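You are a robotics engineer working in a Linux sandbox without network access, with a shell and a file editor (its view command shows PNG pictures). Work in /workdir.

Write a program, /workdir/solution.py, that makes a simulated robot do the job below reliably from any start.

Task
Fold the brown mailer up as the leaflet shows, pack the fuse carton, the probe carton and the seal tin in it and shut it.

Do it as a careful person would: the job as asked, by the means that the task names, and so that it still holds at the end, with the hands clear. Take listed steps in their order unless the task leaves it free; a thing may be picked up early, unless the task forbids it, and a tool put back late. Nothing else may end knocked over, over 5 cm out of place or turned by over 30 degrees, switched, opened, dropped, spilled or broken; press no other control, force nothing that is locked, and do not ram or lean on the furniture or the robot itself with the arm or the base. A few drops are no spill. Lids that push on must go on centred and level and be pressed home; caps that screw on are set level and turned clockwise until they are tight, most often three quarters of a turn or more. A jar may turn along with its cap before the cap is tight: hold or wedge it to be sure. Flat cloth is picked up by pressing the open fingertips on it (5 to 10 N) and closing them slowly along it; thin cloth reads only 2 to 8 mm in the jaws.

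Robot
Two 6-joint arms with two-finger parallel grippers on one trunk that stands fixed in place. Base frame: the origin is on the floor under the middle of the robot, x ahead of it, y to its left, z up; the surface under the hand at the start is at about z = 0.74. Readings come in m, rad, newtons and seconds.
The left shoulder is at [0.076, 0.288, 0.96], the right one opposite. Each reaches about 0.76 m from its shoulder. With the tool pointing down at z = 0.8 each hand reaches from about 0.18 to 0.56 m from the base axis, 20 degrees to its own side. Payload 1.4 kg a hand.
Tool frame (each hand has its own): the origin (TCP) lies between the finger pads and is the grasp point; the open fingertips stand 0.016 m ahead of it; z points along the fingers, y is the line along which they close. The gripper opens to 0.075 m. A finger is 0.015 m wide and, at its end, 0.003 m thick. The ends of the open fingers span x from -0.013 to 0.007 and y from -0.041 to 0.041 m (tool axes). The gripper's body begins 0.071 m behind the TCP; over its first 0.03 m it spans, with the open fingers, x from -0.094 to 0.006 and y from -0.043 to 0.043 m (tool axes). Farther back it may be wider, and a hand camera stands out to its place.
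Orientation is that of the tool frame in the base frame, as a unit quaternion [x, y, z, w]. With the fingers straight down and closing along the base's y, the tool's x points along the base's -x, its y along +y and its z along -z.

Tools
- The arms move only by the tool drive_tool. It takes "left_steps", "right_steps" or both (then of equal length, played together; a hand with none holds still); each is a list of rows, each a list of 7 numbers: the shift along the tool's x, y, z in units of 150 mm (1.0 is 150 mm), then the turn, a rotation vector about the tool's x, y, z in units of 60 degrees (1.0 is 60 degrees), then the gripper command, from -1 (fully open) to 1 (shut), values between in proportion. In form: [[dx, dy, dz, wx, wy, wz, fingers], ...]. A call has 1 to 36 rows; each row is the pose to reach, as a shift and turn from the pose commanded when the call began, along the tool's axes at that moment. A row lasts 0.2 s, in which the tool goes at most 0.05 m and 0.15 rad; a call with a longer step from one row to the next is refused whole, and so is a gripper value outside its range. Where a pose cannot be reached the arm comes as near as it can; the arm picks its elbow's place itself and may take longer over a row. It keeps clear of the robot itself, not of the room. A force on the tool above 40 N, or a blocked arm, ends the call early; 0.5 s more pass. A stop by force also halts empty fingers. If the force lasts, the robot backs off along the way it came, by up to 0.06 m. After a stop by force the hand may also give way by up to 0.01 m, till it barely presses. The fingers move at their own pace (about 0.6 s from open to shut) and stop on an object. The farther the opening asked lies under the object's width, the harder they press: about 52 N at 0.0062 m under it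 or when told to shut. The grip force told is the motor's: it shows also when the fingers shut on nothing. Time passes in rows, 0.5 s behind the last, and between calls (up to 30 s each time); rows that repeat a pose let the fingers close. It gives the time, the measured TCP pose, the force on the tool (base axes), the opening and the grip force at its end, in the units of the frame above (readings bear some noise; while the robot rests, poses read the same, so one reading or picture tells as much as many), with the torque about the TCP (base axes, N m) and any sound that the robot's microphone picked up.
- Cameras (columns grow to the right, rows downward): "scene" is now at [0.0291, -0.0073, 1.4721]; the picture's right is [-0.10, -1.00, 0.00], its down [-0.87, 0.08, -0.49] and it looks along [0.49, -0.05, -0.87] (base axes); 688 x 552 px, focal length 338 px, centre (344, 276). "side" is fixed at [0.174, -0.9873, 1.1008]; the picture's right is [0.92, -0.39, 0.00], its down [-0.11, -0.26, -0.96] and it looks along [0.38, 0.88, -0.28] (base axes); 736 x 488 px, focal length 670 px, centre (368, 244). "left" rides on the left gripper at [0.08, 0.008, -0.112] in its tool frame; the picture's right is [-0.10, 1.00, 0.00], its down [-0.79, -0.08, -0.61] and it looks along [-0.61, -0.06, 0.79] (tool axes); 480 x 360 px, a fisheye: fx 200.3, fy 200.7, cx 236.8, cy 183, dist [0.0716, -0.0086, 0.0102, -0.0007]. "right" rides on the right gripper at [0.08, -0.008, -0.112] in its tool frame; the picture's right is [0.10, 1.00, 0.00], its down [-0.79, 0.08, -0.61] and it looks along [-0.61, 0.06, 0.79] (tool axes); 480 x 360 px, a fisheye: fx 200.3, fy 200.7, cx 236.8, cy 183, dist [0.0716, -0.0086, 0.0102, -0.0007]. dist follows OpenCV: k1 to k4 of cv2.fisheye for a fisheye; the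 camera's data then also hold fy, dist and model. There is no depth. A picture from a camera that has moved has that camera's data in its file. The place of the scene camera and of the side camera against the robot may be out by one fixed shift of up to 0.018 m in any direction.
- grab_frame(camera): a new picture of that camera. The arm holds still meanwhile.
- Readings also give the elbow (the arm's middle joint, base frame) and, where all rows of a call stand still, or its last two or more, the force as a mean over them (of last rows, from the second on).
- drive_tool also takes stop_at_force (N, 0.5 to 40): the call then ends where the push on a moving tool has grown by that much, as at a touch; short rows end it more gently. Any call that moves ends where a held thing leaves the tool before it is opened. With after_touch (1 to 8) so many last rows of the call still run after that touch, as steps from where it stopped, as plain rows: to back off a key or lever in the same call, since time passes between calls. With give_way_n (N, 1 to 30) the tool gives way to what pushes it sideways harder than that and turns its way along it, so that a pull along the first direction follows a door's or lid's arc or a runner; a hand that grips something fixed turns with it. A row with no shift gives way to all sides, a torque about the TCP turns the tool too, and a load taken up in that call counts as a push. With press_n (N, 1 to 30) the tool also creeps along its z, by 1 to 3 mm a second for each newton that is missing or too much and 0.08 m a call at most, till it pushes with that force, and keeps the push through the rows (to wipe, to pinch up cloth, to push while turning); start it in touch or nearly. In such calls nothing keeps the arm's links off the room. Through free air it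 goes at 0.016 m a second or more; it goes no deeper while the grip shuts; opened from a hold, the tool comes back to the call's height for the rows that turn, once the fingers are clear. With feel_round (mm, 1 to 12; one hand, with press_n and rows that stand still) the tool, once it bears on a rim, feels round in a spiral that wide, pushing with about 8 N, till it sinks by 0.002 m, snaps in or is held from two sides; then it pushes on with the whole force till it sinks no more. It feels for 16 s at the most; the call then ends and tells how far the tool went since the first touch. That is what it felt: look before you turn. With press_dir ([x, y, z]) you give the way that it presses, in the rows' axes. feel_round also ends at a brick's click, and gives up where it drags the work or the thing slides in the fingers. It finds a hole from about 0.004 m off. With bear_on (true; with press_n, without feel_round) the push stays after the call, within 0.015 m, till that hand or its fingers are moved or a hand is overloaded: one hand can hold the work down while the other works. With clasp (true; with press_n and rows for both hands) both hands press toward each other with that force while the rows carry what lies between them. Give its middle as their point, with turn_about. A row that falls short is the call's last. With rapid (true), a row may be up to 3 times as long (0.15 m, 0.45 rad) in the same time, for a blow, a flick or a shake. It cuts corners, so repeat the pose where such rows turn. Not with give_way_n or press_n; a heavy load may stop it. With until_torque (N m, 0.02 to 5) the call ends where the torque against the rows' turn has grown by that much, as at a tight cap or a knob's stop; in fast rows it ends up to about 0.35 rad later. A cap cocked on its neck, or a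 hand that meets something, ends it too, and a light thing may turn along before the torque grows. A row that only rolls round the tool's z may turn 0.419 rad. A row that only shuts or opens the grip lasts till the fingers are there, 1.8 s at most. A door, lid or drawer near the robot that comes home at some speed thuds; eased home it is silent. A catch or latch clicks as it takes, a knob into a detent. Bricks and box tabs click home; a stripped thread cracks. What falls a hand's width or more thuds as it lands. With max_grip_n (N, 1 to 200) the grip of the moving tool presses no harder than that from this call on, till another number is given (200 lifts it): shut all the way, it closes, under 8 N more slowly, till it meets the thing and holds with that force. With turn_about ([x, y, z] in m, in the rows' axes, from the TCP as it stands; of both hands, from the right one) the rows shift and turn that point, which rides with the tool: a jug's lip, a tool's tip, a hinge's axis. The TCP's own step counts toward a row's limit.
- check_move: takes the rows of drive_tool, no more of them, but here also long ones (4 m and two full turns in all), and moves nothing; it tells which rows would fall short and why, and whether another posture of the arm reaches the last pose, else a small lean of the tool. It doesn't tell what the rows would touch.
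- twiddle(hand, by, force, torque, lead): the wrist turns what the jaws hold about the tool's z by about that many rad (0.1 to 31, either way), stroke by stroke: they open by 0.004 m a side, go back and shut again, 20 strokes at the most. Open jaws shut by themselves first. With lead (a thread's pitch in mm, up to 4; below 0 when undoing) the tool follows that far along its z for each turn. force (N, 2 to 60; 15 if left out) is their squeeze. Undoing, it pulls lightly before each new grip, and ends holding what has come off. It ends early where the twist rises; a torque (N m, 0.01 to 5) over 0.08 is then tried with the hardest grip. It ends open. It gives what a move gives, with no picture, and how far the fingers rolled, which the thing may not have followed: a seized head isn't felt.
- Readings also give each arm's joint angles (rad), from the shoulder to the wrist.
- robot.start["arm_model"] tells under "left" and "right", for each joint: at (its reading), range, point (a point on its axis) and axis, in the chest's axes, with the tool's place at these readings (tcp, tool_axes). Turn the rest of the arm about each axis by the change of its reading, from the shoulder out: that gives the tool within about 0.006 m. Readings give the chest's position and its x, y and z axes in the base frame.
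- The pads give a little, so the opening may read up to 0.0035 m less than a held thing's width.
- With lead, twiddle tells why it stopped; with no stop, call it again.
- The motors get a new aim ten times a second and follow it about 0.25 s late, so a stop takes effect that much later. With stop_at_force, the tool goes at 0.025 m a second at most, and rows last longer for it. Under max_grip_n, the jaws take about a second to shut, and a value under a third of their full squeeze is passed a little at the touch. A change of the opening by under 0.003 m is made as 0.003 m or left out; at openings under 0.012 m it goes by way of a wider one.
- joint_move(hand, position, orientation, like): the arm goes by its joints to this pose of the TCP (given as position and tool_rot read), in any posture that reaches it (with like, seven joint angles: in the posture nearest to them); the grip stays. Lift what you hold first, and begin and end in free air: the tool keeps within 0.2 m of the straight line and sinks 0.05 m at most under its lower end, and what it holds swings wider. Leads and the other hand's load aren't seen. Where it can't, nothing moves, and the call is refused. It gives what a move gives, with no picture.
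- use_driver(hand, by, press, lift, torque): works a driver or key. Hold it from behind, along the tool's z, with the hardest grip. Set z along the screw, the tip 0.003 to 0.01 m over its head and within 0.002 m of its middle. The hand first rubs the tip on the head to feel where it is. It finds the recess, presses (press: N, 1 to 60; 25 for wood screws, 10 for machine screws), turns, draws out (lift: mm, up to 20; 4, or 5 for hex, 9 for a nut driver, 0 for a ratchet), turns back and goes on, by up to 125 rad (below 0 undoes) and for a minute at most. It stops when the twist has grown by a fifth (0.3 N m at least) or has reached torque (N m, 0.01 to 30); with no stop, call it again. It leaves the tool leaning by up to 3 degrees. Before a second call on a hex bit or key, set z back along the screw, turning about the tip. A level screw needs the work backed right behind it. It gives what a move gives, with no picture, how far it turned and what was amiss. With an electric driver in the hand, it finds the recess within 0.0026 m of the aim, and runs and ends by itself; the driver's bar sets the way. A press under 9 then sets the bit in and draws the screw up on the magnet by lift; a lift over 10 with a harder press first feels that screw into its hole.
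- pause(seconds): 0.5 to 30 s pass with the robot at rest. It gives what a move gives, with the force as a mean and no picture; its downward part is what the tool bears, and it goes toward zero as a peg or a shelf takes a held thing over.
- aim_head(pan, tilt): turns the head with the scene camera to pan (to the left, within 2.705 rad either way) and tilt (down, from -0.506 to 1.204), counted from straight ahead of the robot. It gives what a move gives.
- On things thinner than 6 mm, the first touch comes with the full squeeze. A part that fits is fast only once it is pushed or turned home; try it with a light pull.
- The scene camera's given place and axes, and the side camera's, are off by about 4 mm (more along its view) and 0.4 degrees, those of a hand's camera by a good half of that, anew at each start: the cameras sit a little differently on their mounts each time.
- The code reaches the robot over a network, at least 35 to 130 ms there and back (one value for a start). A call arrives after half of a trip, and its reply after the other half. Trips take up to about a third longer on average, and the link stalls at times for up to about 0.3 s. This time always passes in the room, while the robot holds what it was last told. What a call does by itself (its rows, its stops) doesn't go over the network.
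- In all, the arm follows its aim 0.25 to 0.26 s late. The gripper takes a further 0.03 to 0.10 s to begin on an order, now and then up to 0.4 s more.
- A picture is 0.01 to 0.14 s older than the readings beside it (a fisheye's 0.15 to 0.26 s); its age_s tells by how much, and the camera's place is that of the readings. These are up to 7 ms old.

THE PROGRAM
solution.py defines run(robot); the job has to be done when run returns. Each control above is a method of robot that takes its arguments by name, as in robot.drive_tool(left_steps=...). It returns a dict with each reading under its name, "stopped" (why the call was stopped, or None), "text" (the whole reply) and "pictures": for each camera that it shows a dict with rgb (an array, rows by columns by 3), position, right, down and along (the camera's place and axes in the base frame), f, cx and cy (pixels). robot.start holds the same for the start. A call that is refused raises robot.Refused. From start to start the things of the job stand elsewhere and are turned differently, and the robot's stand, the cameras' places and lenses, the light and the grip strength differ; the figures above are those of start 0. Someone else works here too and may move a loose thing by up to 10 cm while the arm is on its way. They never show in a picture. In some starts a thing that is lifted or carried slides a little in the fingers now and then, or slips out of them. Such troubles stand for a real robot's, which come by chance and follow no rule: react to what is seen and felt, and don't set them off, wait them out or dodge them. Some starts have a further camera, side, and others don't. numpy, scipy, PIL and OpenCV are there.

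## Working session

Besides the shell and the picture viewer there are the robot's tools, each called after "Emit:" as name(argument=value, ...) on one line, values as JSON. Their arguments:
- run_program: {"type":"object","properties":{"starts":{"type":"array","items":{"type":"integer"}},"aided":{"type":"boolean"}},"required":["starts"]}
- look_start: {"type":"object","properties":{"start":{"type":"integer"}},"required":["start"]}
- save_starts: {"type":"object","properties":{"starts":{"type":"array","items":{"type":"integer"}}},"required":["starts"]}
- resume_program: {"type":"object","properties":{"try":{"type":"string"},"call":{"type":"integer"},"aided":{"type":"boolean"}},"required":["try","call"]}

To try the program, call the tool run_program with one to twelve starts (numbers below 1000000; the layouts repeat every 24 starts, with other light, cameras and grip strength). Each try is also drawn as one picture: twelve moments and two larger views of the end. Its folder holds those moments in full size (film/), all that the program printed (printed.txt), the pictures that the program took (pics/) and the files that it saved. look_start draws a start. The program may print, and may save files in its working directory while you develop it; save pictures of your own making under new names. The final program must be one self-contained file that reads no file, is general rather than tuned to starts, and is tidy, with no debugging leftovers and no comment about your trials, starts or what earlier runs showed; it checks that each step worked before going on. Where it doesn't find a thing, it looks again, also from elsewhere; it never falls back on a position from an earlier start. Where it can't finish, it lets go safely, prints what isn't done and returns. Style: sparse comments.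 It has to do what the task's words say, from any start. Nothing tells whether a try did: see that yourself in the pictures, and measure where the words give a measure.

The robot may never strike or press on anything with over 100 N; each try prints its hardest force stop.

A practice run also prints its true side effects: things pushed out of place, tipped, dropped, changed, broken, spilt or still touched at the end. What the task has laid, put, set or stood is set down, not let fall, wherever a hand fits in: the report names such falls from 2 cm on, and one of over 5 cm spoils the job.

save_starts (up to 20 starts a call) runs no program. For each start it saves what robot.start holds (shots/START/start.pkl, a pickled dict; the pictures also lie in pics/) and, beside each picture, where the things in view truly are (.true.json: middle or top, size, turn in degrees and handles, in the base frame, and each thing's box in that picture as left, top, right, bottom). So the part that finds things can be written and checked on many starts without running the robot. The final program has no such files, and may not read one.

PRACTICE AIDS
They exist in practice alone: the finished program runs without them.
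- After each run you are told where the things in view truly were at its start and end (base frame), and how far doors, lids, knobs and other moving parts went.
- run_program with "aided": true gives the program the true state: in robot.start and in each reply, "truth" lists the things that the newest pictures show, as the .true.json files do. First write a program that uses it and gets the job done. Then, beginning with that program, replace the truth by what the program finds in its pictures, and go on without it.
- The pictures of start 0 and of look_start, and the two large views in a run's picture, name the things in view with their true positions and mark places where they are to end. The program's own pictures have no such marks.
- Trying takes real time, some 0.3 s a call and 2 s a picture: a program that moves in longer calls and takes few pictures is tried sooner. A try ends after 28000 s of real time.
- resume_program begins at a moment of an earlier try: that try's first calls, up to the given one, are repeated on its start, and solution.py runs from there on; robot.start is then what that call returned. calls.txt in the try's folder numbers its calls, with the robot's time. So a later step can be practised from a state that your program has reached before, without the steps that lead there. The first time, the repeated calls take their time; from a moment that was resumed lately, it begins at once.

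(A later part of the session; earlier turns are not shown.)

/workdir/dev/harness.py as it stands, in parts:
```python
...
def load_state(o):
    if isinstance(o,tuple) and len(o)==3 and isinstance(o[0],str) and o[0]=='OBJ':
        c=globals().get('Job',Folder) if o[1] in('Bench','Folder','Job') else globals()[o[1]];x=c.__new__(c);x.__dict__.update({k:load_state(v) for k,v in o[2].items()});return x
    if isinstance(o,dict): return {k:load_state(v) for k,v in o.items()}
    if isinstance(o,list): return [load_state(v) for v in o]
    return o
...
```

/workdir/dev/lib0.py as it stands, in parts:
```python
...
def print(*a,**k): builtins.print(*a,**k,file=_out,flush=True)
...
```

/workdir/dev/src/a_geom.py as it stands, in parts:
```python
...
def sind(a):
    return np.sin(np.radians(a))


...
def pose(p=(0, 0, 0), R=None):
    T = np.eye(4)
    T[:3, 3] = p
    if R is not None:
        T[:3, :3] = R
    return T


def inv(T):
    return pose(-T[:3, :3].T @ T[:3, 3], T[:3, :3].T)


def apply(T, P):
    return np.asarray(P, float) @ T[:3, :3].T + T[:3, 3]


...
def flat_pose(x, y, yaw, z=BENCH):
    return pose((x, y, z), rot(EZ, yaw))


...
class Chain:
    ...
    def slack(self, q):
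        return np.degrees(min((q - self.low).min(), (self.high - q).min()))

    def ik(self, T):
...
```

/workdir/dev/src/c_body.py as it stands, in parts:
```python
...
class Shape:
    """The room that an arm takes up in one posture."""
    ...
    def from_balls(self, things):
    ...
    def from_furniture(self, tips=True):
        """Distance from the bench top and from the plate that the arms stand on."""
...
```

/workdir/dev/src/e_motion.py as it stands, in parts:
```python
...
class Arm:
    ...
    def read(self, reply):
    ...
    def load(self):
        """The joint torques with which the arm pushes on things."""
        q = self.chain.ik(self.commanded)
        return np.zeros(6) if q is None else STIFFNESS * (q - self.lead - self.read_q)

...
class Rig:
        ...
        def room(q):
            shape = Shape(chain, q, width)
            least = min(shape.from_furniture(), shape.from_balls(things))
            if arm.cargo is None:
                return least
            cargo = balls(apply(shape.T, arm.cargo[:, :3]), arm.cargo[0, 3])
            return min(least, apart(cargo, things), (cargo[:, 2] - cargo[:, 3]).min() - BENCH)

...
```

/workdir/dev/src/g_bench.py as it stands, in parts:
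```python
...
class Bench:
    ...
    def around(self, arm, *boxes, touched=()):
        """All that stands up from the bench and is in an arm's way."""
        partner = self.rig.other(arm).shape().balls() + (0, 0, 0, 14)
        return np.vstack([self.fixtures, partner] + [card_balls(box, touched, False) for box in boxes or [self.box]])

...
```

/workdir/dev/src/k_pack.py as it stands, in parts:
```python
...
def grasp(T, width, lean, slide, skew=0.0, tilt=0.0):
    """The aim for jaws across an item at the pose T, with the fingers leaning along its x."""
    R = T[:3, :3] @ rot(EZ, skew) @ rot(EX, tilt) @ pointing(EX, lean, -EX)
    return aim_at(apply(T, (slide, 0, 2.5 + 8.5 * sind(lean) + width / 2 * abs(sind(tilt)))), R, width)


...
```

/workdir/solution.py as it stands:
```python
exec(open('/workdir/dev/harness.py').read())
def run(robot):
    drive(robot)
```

```bash
cd /workdir/dev; cat src/c_body.py | sed -n 60,130p; cat > /tmp/dbg1.py <<'E'
import os,sys
os.chdir('/tmp'); os.environ['DOG']='300'
exec(open('/workdir/dev/harness.py').read())
n,state,extra=pickle.load(open('/tmp/mock23/cp_11.pkl','rb'));job=load_state(state);job.eyes.rig=job.rig;job.rig.left,job.rig.right=job.rig.arms.values()
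job.box=job.box.but(T=flat_pose(405,0,-90))
arm=job.rig.right
P=builtins.print
P(job.box.angles)
for it in job.items: P(it.name,it.T[:3,3],it.size)
tin=job.items[2];tin.T=None
things=job.around(arm)
for heading in (180,165,195,150,0):
  for lean in (2,12,22,32):
    out=[]
    for x,y,z in ((55,-8,95),(55,4,29),(55,4,7),(43,4,7),(43,4,3)):
        a=grasp(job.box.T@flat_pose(x,y,heading,z),60,lean,0)
        q=arm.chain.ik(a.T)
        if q is None: out.append(None);continue
        S=Shape(arm.chain,q,60)
        out.append((round(3*arm.chain.slack(q)),round(S.from_furniture(tips=False)),round(S.from_balls(things))))
    P(heading,lean,out)
E
python3 /tmp/dbg1.py
```

```text
def apart(first, second):
    return (cdist(first[:, :3], second[:, :3]) - first[:, 3:] - second[:, 3]).min()


class Shape:
    """The room that an arm takes up in one posture."""

    def __init__(self, chain, q, width):
        self.T, points, dirs = chain.links(q)
        self.width, self.limbs = width, limbs(self.T, points, dirs)

    def pieces(self):
        hand = [apply(self.T, piece) for piece in hand_pieces(self.width)]
        return hand + [rod(a - 0.6 * r * unit(b - a), b + 0.6 * r * unit(b - a), r) for a, b, r in self.limbs]

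    def balls(self, hand_count=3):
        hand = np.vstack([edge_points(piece, hand_count) for piece in hand_pieces(self.width)])
        hand = hand[np.unique(np.round(hand / 10), axis=0, return_index=True)[1]]
        rest = [balls(np.linspace(a, b, 2 + int(np.linalg.norm(b - a) / 20)), r) for a, b, r in self.limbs]
        return np.vstack([balls(apply(self.T, hand), 0)] + rest)

    def from_balls(self, things):
        if not len(things):
            return np.inf
        P, radius = things[:, :3], things[:, 3]
        least = min((from_segment(P, a, b) - radius).min() - r for a, b, r in self.limbs)
        local = (P - self.T[:3, 3]) @ self.T[:3, :3]
        near = np.sum((local - (0, 0, -65)) ** 2, axis=1) < (190 + radius) ** 2
        if near.any():
            local, radius = local[near], radius[near]
            tests = [(local, planes) for planes in PALM_FACES]
            tests += [(local * (1, s, 1) - (0, self.width / 2, 0), FINGER_FACES) for s in (1, -1)]
            least = min([least] + [((Q @ planes[:, :3].T + planes[:, 3]).max(1) - radius).min() for Q, planes in tests])
        return least

    def from_furniture(self, tips=True):
        """Distance from the bench top and from the plate that the arms stand on."""
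        hand = np.vstack(hand_pieces(self.width))
        hand = apply(self.T, hand if tips else hand[hand[:, 2] < 0])
        ends = np.array([(*p, r) for a, b, r in self.limbs[:-2] for p in (a, b)])
        things = np.vstack([balls(hand, 0), ends])
        outside = np.maximum(things[:, :3] - PLATE.max(0), PLATE.min(0) - things[:, :3])
        plate = np.linalg.norm(np.maximum(outside, 0), axis=1) - 15
        return (np.minimum(plate, things[:, 2] - BENCH) - things[:, 3]).min()


def make_skins(step):
    skins = {}
    for name, (_, _, _, outline) in PANELS.items():
        outline = np.array(outline, np.float32)
        (x0, y0), (x1, y1) = outline.min(0), outline.max(0)
        grid = [(x, y) for x in np.arange(x0, x1, step) for y in np.arange(y0, y1, step)]
        inside = [p for p in grid if cv2.pointPolygonTest(outline, tuple(map(float, p)), True) > step / 2]
        flat = np.vstack([resample(outline, step / 2)] + inside)
        skins[name] = np.column_stack([flat, np.full(len(flat), HALF)])
    return skins


SKINS = make_skins(12.0)
PRESS_SPOTS = [(name, vec(x, y, 2 * HALF)) for name, (_, _, _, outline) in PANELS.items()
               for x in range(-210, 211, 35) for y in range(-105, 300, 35)
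               if cv2.pointPolygonTest(np.array(outline, np.float32), (x, y), True) > 18]


def card_balls(box, touched=(), lying=True):
    """The mailer as balls; panels that the hand may touch count as farther off than they are."""
    parts = [balls(apply(F, SKINS[name]), -14.0 if name in touched else HALF) for name, F in box.frames().items()]
    things = np.vstack(parts)
    return things if lying else things[things[:, 2] > BENCH + 6]
{'front': np.float64(87.22924849336567), 'back': np.float64(87.82173315987171), 'lid': np.float64(-0.7860910483009766), 'tuck': np.float64(17.309889713857874), 'front_ear+': 90.0, 'back_ear+': 90.0, 'wing+': 0.0, 'outer+': 90.0, 'top+': 90.0, 'inner+': 90.0, 'front_ear-': 90.0, 'back_ear-': 90.0, 'wing-': 0.0, 'outer-': 90.0, 'top-': 90.0, 'inner-': 90.0}
probe carton [353.  430.8 740. ] [85. 36. 20.]
fuse carton [231.2 382.4 740. ] [72. 44. 16.]
seal tin [ 247.8 -412.3  740. ] [53. 53. 16.]
180 2 [(84, 171, -7), (114, 105, -31), (124, 83, -27), (120, 83, -27), (122, 79, -25)]
180 12 [(111, 170, 3), (143, 104, -34), (154, 82, -31), (151, 82, -31), (153, 78, -29)]
180 22 [(137, 166, 7), (170, 100, -37), (181, 78, -34), (180, 78, -34), (182, 74, -32)]
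180 32 [(162, 147, 9), (179, 81, -36), (179, 59, -33), (181, 59, -34), (181, 55, -32)]
165 2 [(82, 171, -9), (112, 105, -34), (122, 83, -34), (118, 83, -34), (120, 79, -34)]
165 12 [(119, 170, 4), (151, 104, -35), (162, 82, -32), (159, 82, -32), (161, 78, -30)]
165 22 [(155, 166, 4), (189, 100, -31), (201, 78, -26), (199, 78, -26), (201, 74, -25)]
165 32 [(191, 147, 8), (188, 81, -23), (185, 59, -18), (190, 59, -18), (190, 55, -16)]
195 2 [(86, 170, -3), (116, 105, -23), (127, 83, -18), (123, 83, -17), (125, 79, -16)]
195 12 [(101, 170, 0), (133, 104, -35), (144, 82, -30), (141, 82, -29), (143, 78, -29)]
195 22 [(115, 166, 0), (136, 100, -36), (136, 78, -37), (141, 78, -37), (141, 74, -40)]
195 32 [(125, 147, -1), (126, 81, -32), (126, 59, -34), (131, 59, -37), (131, 55, -36)]
150 2 [(80, 171, -10), (110, 105, -36), (120, 83, -36), (116, 83, -36), (118, 79, -39)]
150 12 [(125, 163, -4), (157, 104, -37), (168, 82, -33), (165, 82, -33), (167, 78, -31)]
150 22 [(168, 152, -1), (203, 100, -24), (206, 78, -19), (212, 78, -18), (212, 74, -17)]
150 32 [(181, 138, 6), (174, 81, -7), (172, 59, -9), (177, 59, -10), (176, 55, -11)]
0 2 [(-12, 171, -11), (-9, 105, -34), (-9, 83, -30), (-14, 83, -29), (-14, 79, -29)]
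0 12 [(-25, 170, -12), (-22, 104, -33), (-22, 82, -28), (-26, 82, -27), (-26, 78, -27)]
0 22 [(-40, 166, -18), (-37, 100, -27), (-37, 78, -24), (-41, 78, -24), (-41, 74, -24)]
0 32 [(-57, 147, -23), (-54, 81, -20), (-54, 59, -25), (-57, 59, -26), (-57, 55, -27)]
```

```bash
cd /workdir/dev; sed -i 's/things=job.around(arm)/things=np.vstack([job.fixtures,card_balls(job.box,(),False)])/' /tmp/dbg1.py; python3 /tmp/dbg1.py | tail -20; sed -n 1,60p src/c_body.py
```

```text
180 2 [(84, 171, -7), (114, 105, -31), (124, 83, -27), (120, 83, -27), (122, 79, -25)]
180 12 [(111, 170, 3), (143, 104, -34), (154, 82, -31), (151, 82, -31), (153, 78, -29)]
180 22 [(137, 166, 7), (170, 100, -37), (181, 78, -34), (180, 78, -34), (182, 74, -32)]
180 32 [(162, 147, 9), (179, 81, -36), (179, 59, -33), (181, 59, -34), (181, 55, -32)]
165 2 [(82, 171, -9), (112, 105, -34), (122, 83, -34), (118, 83, -34), (120, 79, -34)]
165 12 [(119, 170, 4), (151, 104, -35), (162, 82, -32), (159, 82, -32), (161, 78, -30)]
165 22 [(155, 166, 4), (189, 100, -31), (201, 78, -26), (199, 78, -26), (201, 74, -25)]
165 32 [(191, 147, 8), (188, 81, -23), (185, 59, -18), (190, 59, -18), (190, 55, -16)]
195 2 [(86, 170, -3), (116, 105, -23), (127, 83, -18), (123, 83, -17), (125, 79, -16)]
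195 12 [(101, 170, 0), (133, 104, -35), (144, 82, -30), (141, 82, -29), (143, 78, -29)]
195 22 [(115, 166, 0), (136, 100, -36), (136, 78, -37), (141, 78, -37), (141, 74, -40)]
195 32 [(125, 147, -1), (126, 81, -32), (126, 59, -34), (131, 59, -37), (131, 55, -36)]
150 2 [(80, 171, -10), (110, 105, -36), (120, 83, -36), (116, 83, -36), (118, 79, -39)]
150 12 [(125, 163, -4), (157, 104, -37), (168, 82, -33), (165, 82, -33), (167, 78, -31)]
150 22 [(168, 152, -1), (203, 100, -24), (206, 78, -19), (212, 78, -18), (212, 74, -17)]
150 32 [(181, 138, 6), (174, 81, -7), (172, 59, -9), (177, 59, -10), (176, 55, -11)]
0 2 [(-12, 171, -11), (-9, 105, -34), (-9, 83, -30), (-14, 83, -29), (-14, 79, -29)]
0 12 [(-25, 170, -12), (-22, 104, -33), (-22, 82, -28), (-26, 82, -27), (-26, 78, -27)]
0 22 [(-40, 166, -18), (-37, 100, -27), (-37, 78, -24), (-41, 78, -24), (-41, 74, -24)]
0 32 [(-57, 147, -23), (-54, 81, -20), (-54, 59, -25), (-57, 59, -26), (-57, 55, -27)]


def block(xs, ys, zs):
    return np.array([(x, y, z) for x in xs for y in ys for z in zs], float)


def rod(a, b, radius):
    along = unit(b - a)
    u = unit(cross(along, EX if abs(along[0]) < 0.8 else EY))
    ring = [radius * (cosd(t) * u + sind(t) * cross(along, u)) for t in range(0, 360, 45)]
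    return np.array([end + r for end in (a, b) for r in ring])


def faces(piece):
    return np.unique(np.round(ConvexHull(piece).equations, 4), axis=0)


def edge_points(piece, count):
    i, j = np.triu_indices(len(piece), 1)
    return np.vstack([piece] + [piece[i] + t * (piece[j] - piece[i]) for t in np.linspace(0, 1, count + 2)[1:-1]])


# Convex pieces of a gripper in its tool frame; the finger is the +y one, shut.
FINGER = np.vstack([block((-11, 6), (0, 3), [16]), block((-94, 6), (2, 23), [-58]), block((-94, 6), (2, 23), [-72])])
PALM = [block((-94, 6), (-43, 43), (-72, -100)), block((66, 105), (-22, 22), (-105, -142))]
FINGER_FACES, PALM_FACES = faces(FINGER), [faces(piece) for piece in PALM]
PLATE = block((-300, 140), (-420, 420), (800, 890))


def hand_pieces(width):
    finger = FINGER + (0, width / 2, 0)
    return [finger, finger * (1, -1, 1)] + PALM


def limbs(T, points, dirs):
    """The rest of an arm as capsules: two ends and a radius each."""
    _, shoulder, elbow, wrist, side_motor, roll = points
    up = cross(dirs[2], unit(wrist - elbow))
    up *= np.sign(up @ (elbow - shoulder))
    inward = dirs[4] * np.sign(dirs[4] @ (roll - side_motor))
    return [
        (*apply(T, [(-15, 0, -140), (80, 0, -125)]), 11),
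        (*apply(T, [(-44, 0, -115), (-44, 0, -175)]), 36),
        (side_motor + 25 * inward, side_motor - 25 * inward, 40),
        (wrist - 20 * dirs[3], wrist + 20 * dirs[3], 42),
        (wrist, side_motor, 36),
        (elbow + 55 * up, wrist, 38),
        (elbow + 55 * up, elbow, 54),
        (shoulder, elbow, 42),
    ]


def from_segment(P, a, b):
    t = np.clip((P - a) @ (b - a) / ((b - a) @ (b - a)), 0, 1)
    return np.sqrt(np.sum((P - a - t[:, None] * (b - a)) ** 2, axis=1))


def balls(points, radius):
    return np.column_stack([points, np.full(len(points), radius)])
```

```bash
cd /workdir/dev; cat >> /tmp/dbg1.py <<'E'
a=grasp(job.box.T@flat_pose(55,4,180,7),60,22,0);q=arm.chain.ik(a.T);S=Shape(arm.chain,q,60)
d=np.array([S.from_balls(b[None]) for b in things]);i=np.argsort(d)[:5];P(d[i],things[i],apply(inv(job.box.T),things[i,:3]));P(a.T);P(apply(inv(job.box.T),np.array([(a,b) for a,b,r in S.limbs]).reshape(-1,3)))
E
python3 /tmp/dbg1.py | tail -34; grep -n "def flat_pose" -A4 src/a_geom.py
```

```text
150 32 [(181, 138, 6), (174, 81, -7), (172, 59, -9), (177, 59, -10), (176, 55, -11)]
0 2 [(-12, 171, -11), (-9, 105, -34), (-9, 83, -30), (-14, 83, -29), (-14, 79, -29)]
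0 12 [(-25, 170, -12), (-22, 104, -33), (-22, 82, -28), (-26, 82, -27), (-26, 78, -27)]
0 22 [(-40, 166, -18), (-37, 100, -27), (-37, 78, -24), (-41, 78, -24), (-41, 74, -24)]
0 32 [(-57, 147, -23), (-54, 81, -20), (-54, 59, -25), (-57, 59, -26), (-57, 55, -27)]
[-34.  -30.4 -27.4 -27.4 -25.2] [[469.3 -49.  952.1   1.5]
 [469.3 -61.  952.1   1.5]
 [472.3 -49.  940.5   1.5]
 [466.4 -49.  963.8   1.5]
 [472.3 -61.  940.5   1.5]] [[ 49.   64.3 212.1]
 [ 61.   64.3 212.1]
 [ 49.   67.3 200.5]
 [ 49.   61.4 223.8]
 [ 61.   67.3 200.5]]
[[ -0.   -1.    0.  409. ]
 [ -0.9   0.    0.4 -63.8]
 [ -0.4   0.   -0.9 766.4]
 [  0.    0.    0.    1. ]]
[[ 102.3    4.   161.8]
 [ 184.8    4.   112.3]
 [  66.1    4.   149.5]
 [  88.5    4.   205.1]
 [  77.9   16.2  200.1]
 [  52.2   57.8  210.5]
 [ 110.4    1.5  269.5]
 [  76.3  -19.5  269.5]
 [  93.3   -9.   269.5]
 [  65.    37.   205.3]
 [ 182.2 -153.3  464.2]
 [  93.3   -9.   269.5]
 [ 182.2 -153.3  464.2]
 [ 199.4 -181.3  420.1]
 [ 289.7 -327.8  220. ]
 [ 199.4 -181.3  420.1]]
80:def flat_pose(x, y, yaw, z=BENCH):
81-    return pose((x, y, z), rot(EZ, yaw))
82-
83-
84-def yaw_of(T):
```

```bash
cd /workdir; grep -l "tin" runs/04*/solution.py | tail -3; grep -n "tin" runs/04[0-4]*/solution.py | cut -c1-260 | tail -8; cd dev; python3 - <<'E'
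s=open('/tmp/dbg1.py').read().split('for heading in')[0]
s+='''
res=[]
for heading in range(90,271,15):
  for lean in (2,12,22,32,42):
   for tilt in (-10,0,10):
    out=[job.room(arm,grasp(job.box.T@flat_pose(x,y,heading,z),60,lean,0,0,tilt),things) for x,y,z in ((55,-8,95),(55,4,29),(55,4,7),(43,4,7),(43,4,3))]
    res.append((round(min(out),1),heading,lean,tilt))
P(sorted(res,reverse=True)[:25])
'''
exec(s)
E
```

```text
{'front': np.float64(87.22924849336567), 'back': np.float64(87.82173315987171), 'lid': np.float64(-0.7860910483009766), 'tuck': np.float64(17.309889713857874), 'front_ear+': 90.0, 'back_ear+': 90.0, 'wing+': 0.0, 'outer+': 90.0, 'top+': 90.0, 'inner+': 90.0, 'front_ear-': 90.0, 'back_ear-': 90.0, 'wing-': 0.0, 'outer-': 90.0, 'top-': 90.0, 'inner-': 90.0}
probe carton [353.  430.8 740. ] [85. 36. 20.]
fuse carton [231.2 382.4 740. ] [72. 44. 16.]
seal tin [ 247.8 -412.3  740. ] [53. 53. 16.]
[(np.float64(-2.3), 180, 2, -10), (np.float64(-2.3), 165, 22, -10), (np.float64(-4.3), 90, 32, -10), (np.float64(-4.5), 150, 22, -10), (np.float64(-4.5), 90, 22, -10), (np.float64(-5.3), 90, 42, -10), (np.float64(-5.8), 180, 12, -10), (np.float64(-6.3), 105, 22, -10), (np.float64(-6.7), 195, 12, -10), (np.float64(-6.8), 165, 32, -10), (np.float64(-7.0), 165, 12, -10), (np.float64(-7.2), 195, 2, -10), (np.float64(-7.4), 120, 22, -10), (np.float64(-7.9), 135, 22, -10), (np.float64(-8.3), 180, 22, -10), (np.float64(-8.3), 135, 32, -10), (np.float64(-8.3), 105, 32, -10), (np.float64(-8.4), 120, 32, -10), (np.float64(-8.6), 90, 22, 0), (np.float64(-8.7), 150, 32, -10), (np.float64(-8.7), 105, 42, -10), (np.float64(-9.1), 210, 12, -10), (np.float64(-9.3), 240, 2, 0), (np.float64(-9.7), 90, 22, 10), (np.float64(-10.0), 150, 12, -10)]
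```

```bash
cd /workdir; grep -l -i "seal\|items" runs/0*/solution.py | tail -5; ls runs | tail -12 | tr '\n' ' '
```

```text
(no output)
```

```bash
cd /workdir; grep -c -i "carton" runs/0*/solution.py | grep -v ":0" | tail; grep -l -i "carton" runs/0*/out.txt runs/0*/printed.txt 2>/dev/null | tail; for r in 036 038 040 041; do echo == $r; grep -h "DONE\|box \[" runs/${r}_start23/out.txt | tail -2 | cut -c1-330; done
```

```text
runs/003_start10/printed.txt
== 036
[272] pressed box [445, 2, 741] -89.0 0 top+=95 inner+=86 outer+=90 front_ear+=90 back_ear+=90 front=88 back=88 lid=-1 tuck=16 front_ear-=97
[274] end box [445, 2, 741] -89.0 0 top+=94 inner+=86 outer+=90 back_ear+=90 front_ear+=90 lid=-1 tuck=16 back=88 front=88 front_ear-=97
== 038
[314] rolled in box [445, 2, 741] -90.0 0 inner-=71 front_ear-=89 back=88 inner+=86 front=89 outer+=90 top-=33 top+=94 outer-=51 back_ear-=85
[318] pressed box [445, 2, 741] -90.0 0 inner-=87 back_ear-=90 front_ear-=91 top-=34 outer-=47 back=88 inner+=86 front=89 outer+=90 top+=94
== 040
[331] rolled in box [453, -18, 741] -87.0 0 top-=79 front=91 front_ear-=90 back=89 inner-=100 outer-=90 inner+=86 outer+=90 back_ear+=90 back_ear-=90 top+=94
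[337] pressed box [454, -14, 742] -123.0 0 front_ear-=90 front=90 top-=86 back=89 inner-=94 outer-=90 inner+=86 outer+=90 back_ear+=90 top+=94 back_ear-=90 lid=-4
== 041
[332] rolled in box [457, -10, 741] -90.0 0 front=91 inner-=71 front_ear-=90 back=88 inner+=86 outer+=90 back_ear+=90 top-=28 top+=94 outer-=51 back_ear-=85
[339] pressed box [457, -10, 741] -90.0 0 inner-=89 front_ear-=90 front=91 outer-=38 top-=35 back=88 inner+=86 outer+=90 back_ear+=90 top+=94
```

```bash
cd /workdir; python3 - <<'E'
import json,glob
f=sorted(glob.glob('shots/23/pics/*scene*.true.json')+glob.glob('shots/23/*scene*.true.json'))[0]
d=json.load(open(f))
for t in (d if isinstance(d,list) else d.get('things',d)):
    if 'now' not in t: print(t)
E
tail -22 runs/047_start23/printed.txt | cut -c1-600
```

```text
{'name': 'brown mailer', 'centre': [0.431, 0.051, 0.741], 'size': [0.196, 0.123, 0.003], 'yaw': 2.0, 'tilt': 0, 'foot_top_z': [0.74, 0.743], 'box': [294, 255, 338, 314]}
{'name': 'fuse carton', 'centre': [0.232, 0.382, 0.748], 'size': [0.072, 0.044, 0.016], 'yaw': 14.0, 'tilt': 0, 'foot_top_z': [0.74, 0.756], 'box': [177, 335, 198, 368]}
{'name': 'brown mailer inside', 'top': [0.431, 0.055, 0.743], 'size': [0.152, 0.096], 'yaw': 2.0}
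{'name': 'probe carton', 'centre': [0.26, 0.316, 0.75], 'size': [0.085, 0.036, 0.02], 'yaw': -177.0, 'tilt': 0, 'foot_top_z': [0.74, 0.76], 'box': [204, 323, 225, 357]}
{'name': 'seal tin', 'centre': [0.248, -0.416, 0.748], 'size': [0.053, 0.053, 0.016], 'yaw': -86.0, 'tilt': 0, 'foot_top_z': [0.74, 0.756], 'box': [476, 327, 499, 348]}
```

```bash
cd /workdir/dev; python3 - <<'E'
s=open('/tmp/dbg1.py').read().split('for heading in')[0]
s+='''
res=[]
for heading in range(135,211,15):
  for lean in (2,12,22,32):
   for tilt in (10,14,18):
    for y0 in (10,16,22):
     out=[job.room(arm,grasp(job.box.T@pose((x,y,z+26*sind(tilt)),rot(EX,tilt)@rot(EZ,heading)),60,lean,0),things) for x,y,z in ((55,y0-25,95),(55,y0-6,29),(55,y0,7),(43,y0,7),(43,y0,3))]
     res.append((round(float(min(out)),1),heading,lean,tilt,y0,np.round(out).astype(int).tolist()))
for r in sorted(res,reverse=True)[:14]:P(r)
arm=job.rig.left
for it,xs in ((job.items[0],(-46,-46)),(job.items[1],(13,-1))):
  for lean in (12,22,32,42):
    P(it.name,lean,[round(job.room(arm,grasp(job.box.T@flat_pose(x,y,90,z),it.size[1]+7,lean,0),things)) for x,y,z in ((xs[0],-8,95),(xs[0],4,29),(xs[0],4,7),(xs[1],4,7),(xs[1],4,3))])
'''
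exec(s)
E
```

```text
{'front': np.float64(87.22924849336567), 'back': np.float64(87.82173315987171), 'lid': np.float64(-0.7860910483009766), 'tuck': np.float64(17.309889713857874), 'front_ear+': 90.0, 'back_ear+': 90.0, 'wing+': 0.0, 'outer+': 90.0, 'top+': 90.0, 'inner+': 90.0, 'front_ear-': 90.0, 'back_ear-': 90.0, 'wing-': 0.0, 'outer-': 90.0, 'top-': 90.0, 'inner-': 90.0}
probe carton [353.  430.8 740. ] [85. 36. 20.]
fuse carton [231.2 382.4 740. ] [72. 44. 16.]
seal tin [ 247.8 -412.3  740. ] [53. 53. 16.]
(8.1, 180, 2, 18, 22, [27, 13, 8, 8, 8])
(7.8, 180, 12, 18, 22, [30, 10, 8, 8, 8])
(4.6, 180, 2, 14, 16, [27, 5, 5, 5, 6])
(4.4, 165, 12, 18, 22, [24, 10, 6, 5, 4])
(4.3, 180, 12, 18, 16, [30, 12, 6, 6, 4])
(4.3, 180, 2, 18, 16, [27, 12, 6, 6, 4])
(3.6, 180, 12, 14, 10, [25, 9, 5, 5, 4])
(3.6, 180, 2, 14, 10, [26, 11, 5, 5, 4])
(2.8, 165, 2, 18, 16, [24, 9, 4, 4, 3])
(2.1, 180, 12, 14, 16, [30, 2, 2, 3, 4])
(1.4, 165, 12, 14, 16, [23, 2, 1, 2, 3])
(1.1, 165, 2, 14, 10, [20, 2, 1, 2, 2])
(0.2, 195, 12, 14, 16, [20, 3, 0, 3, 2])
(-0.1, 165, 12, 18, 16, [25, 7, 1, 1, 0])
probe carton 12 [1, -37, -34, -34, -32]
probe carton 22 [15, -7, -1, -1, 0]
probe carton 32 [24, 6, 0, 0, 0]
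probe carton 42 [23, 5, 0, 0, 0]
fuse carton 12 [1, -33, -29, -31, -29]
fuse carton 22 [16, -2, 3, 2, 3]
fuse carton 32 [29, 24, 19, 19, 16]
fuse carton 42 [42, 19, 4, 4, 2]
```

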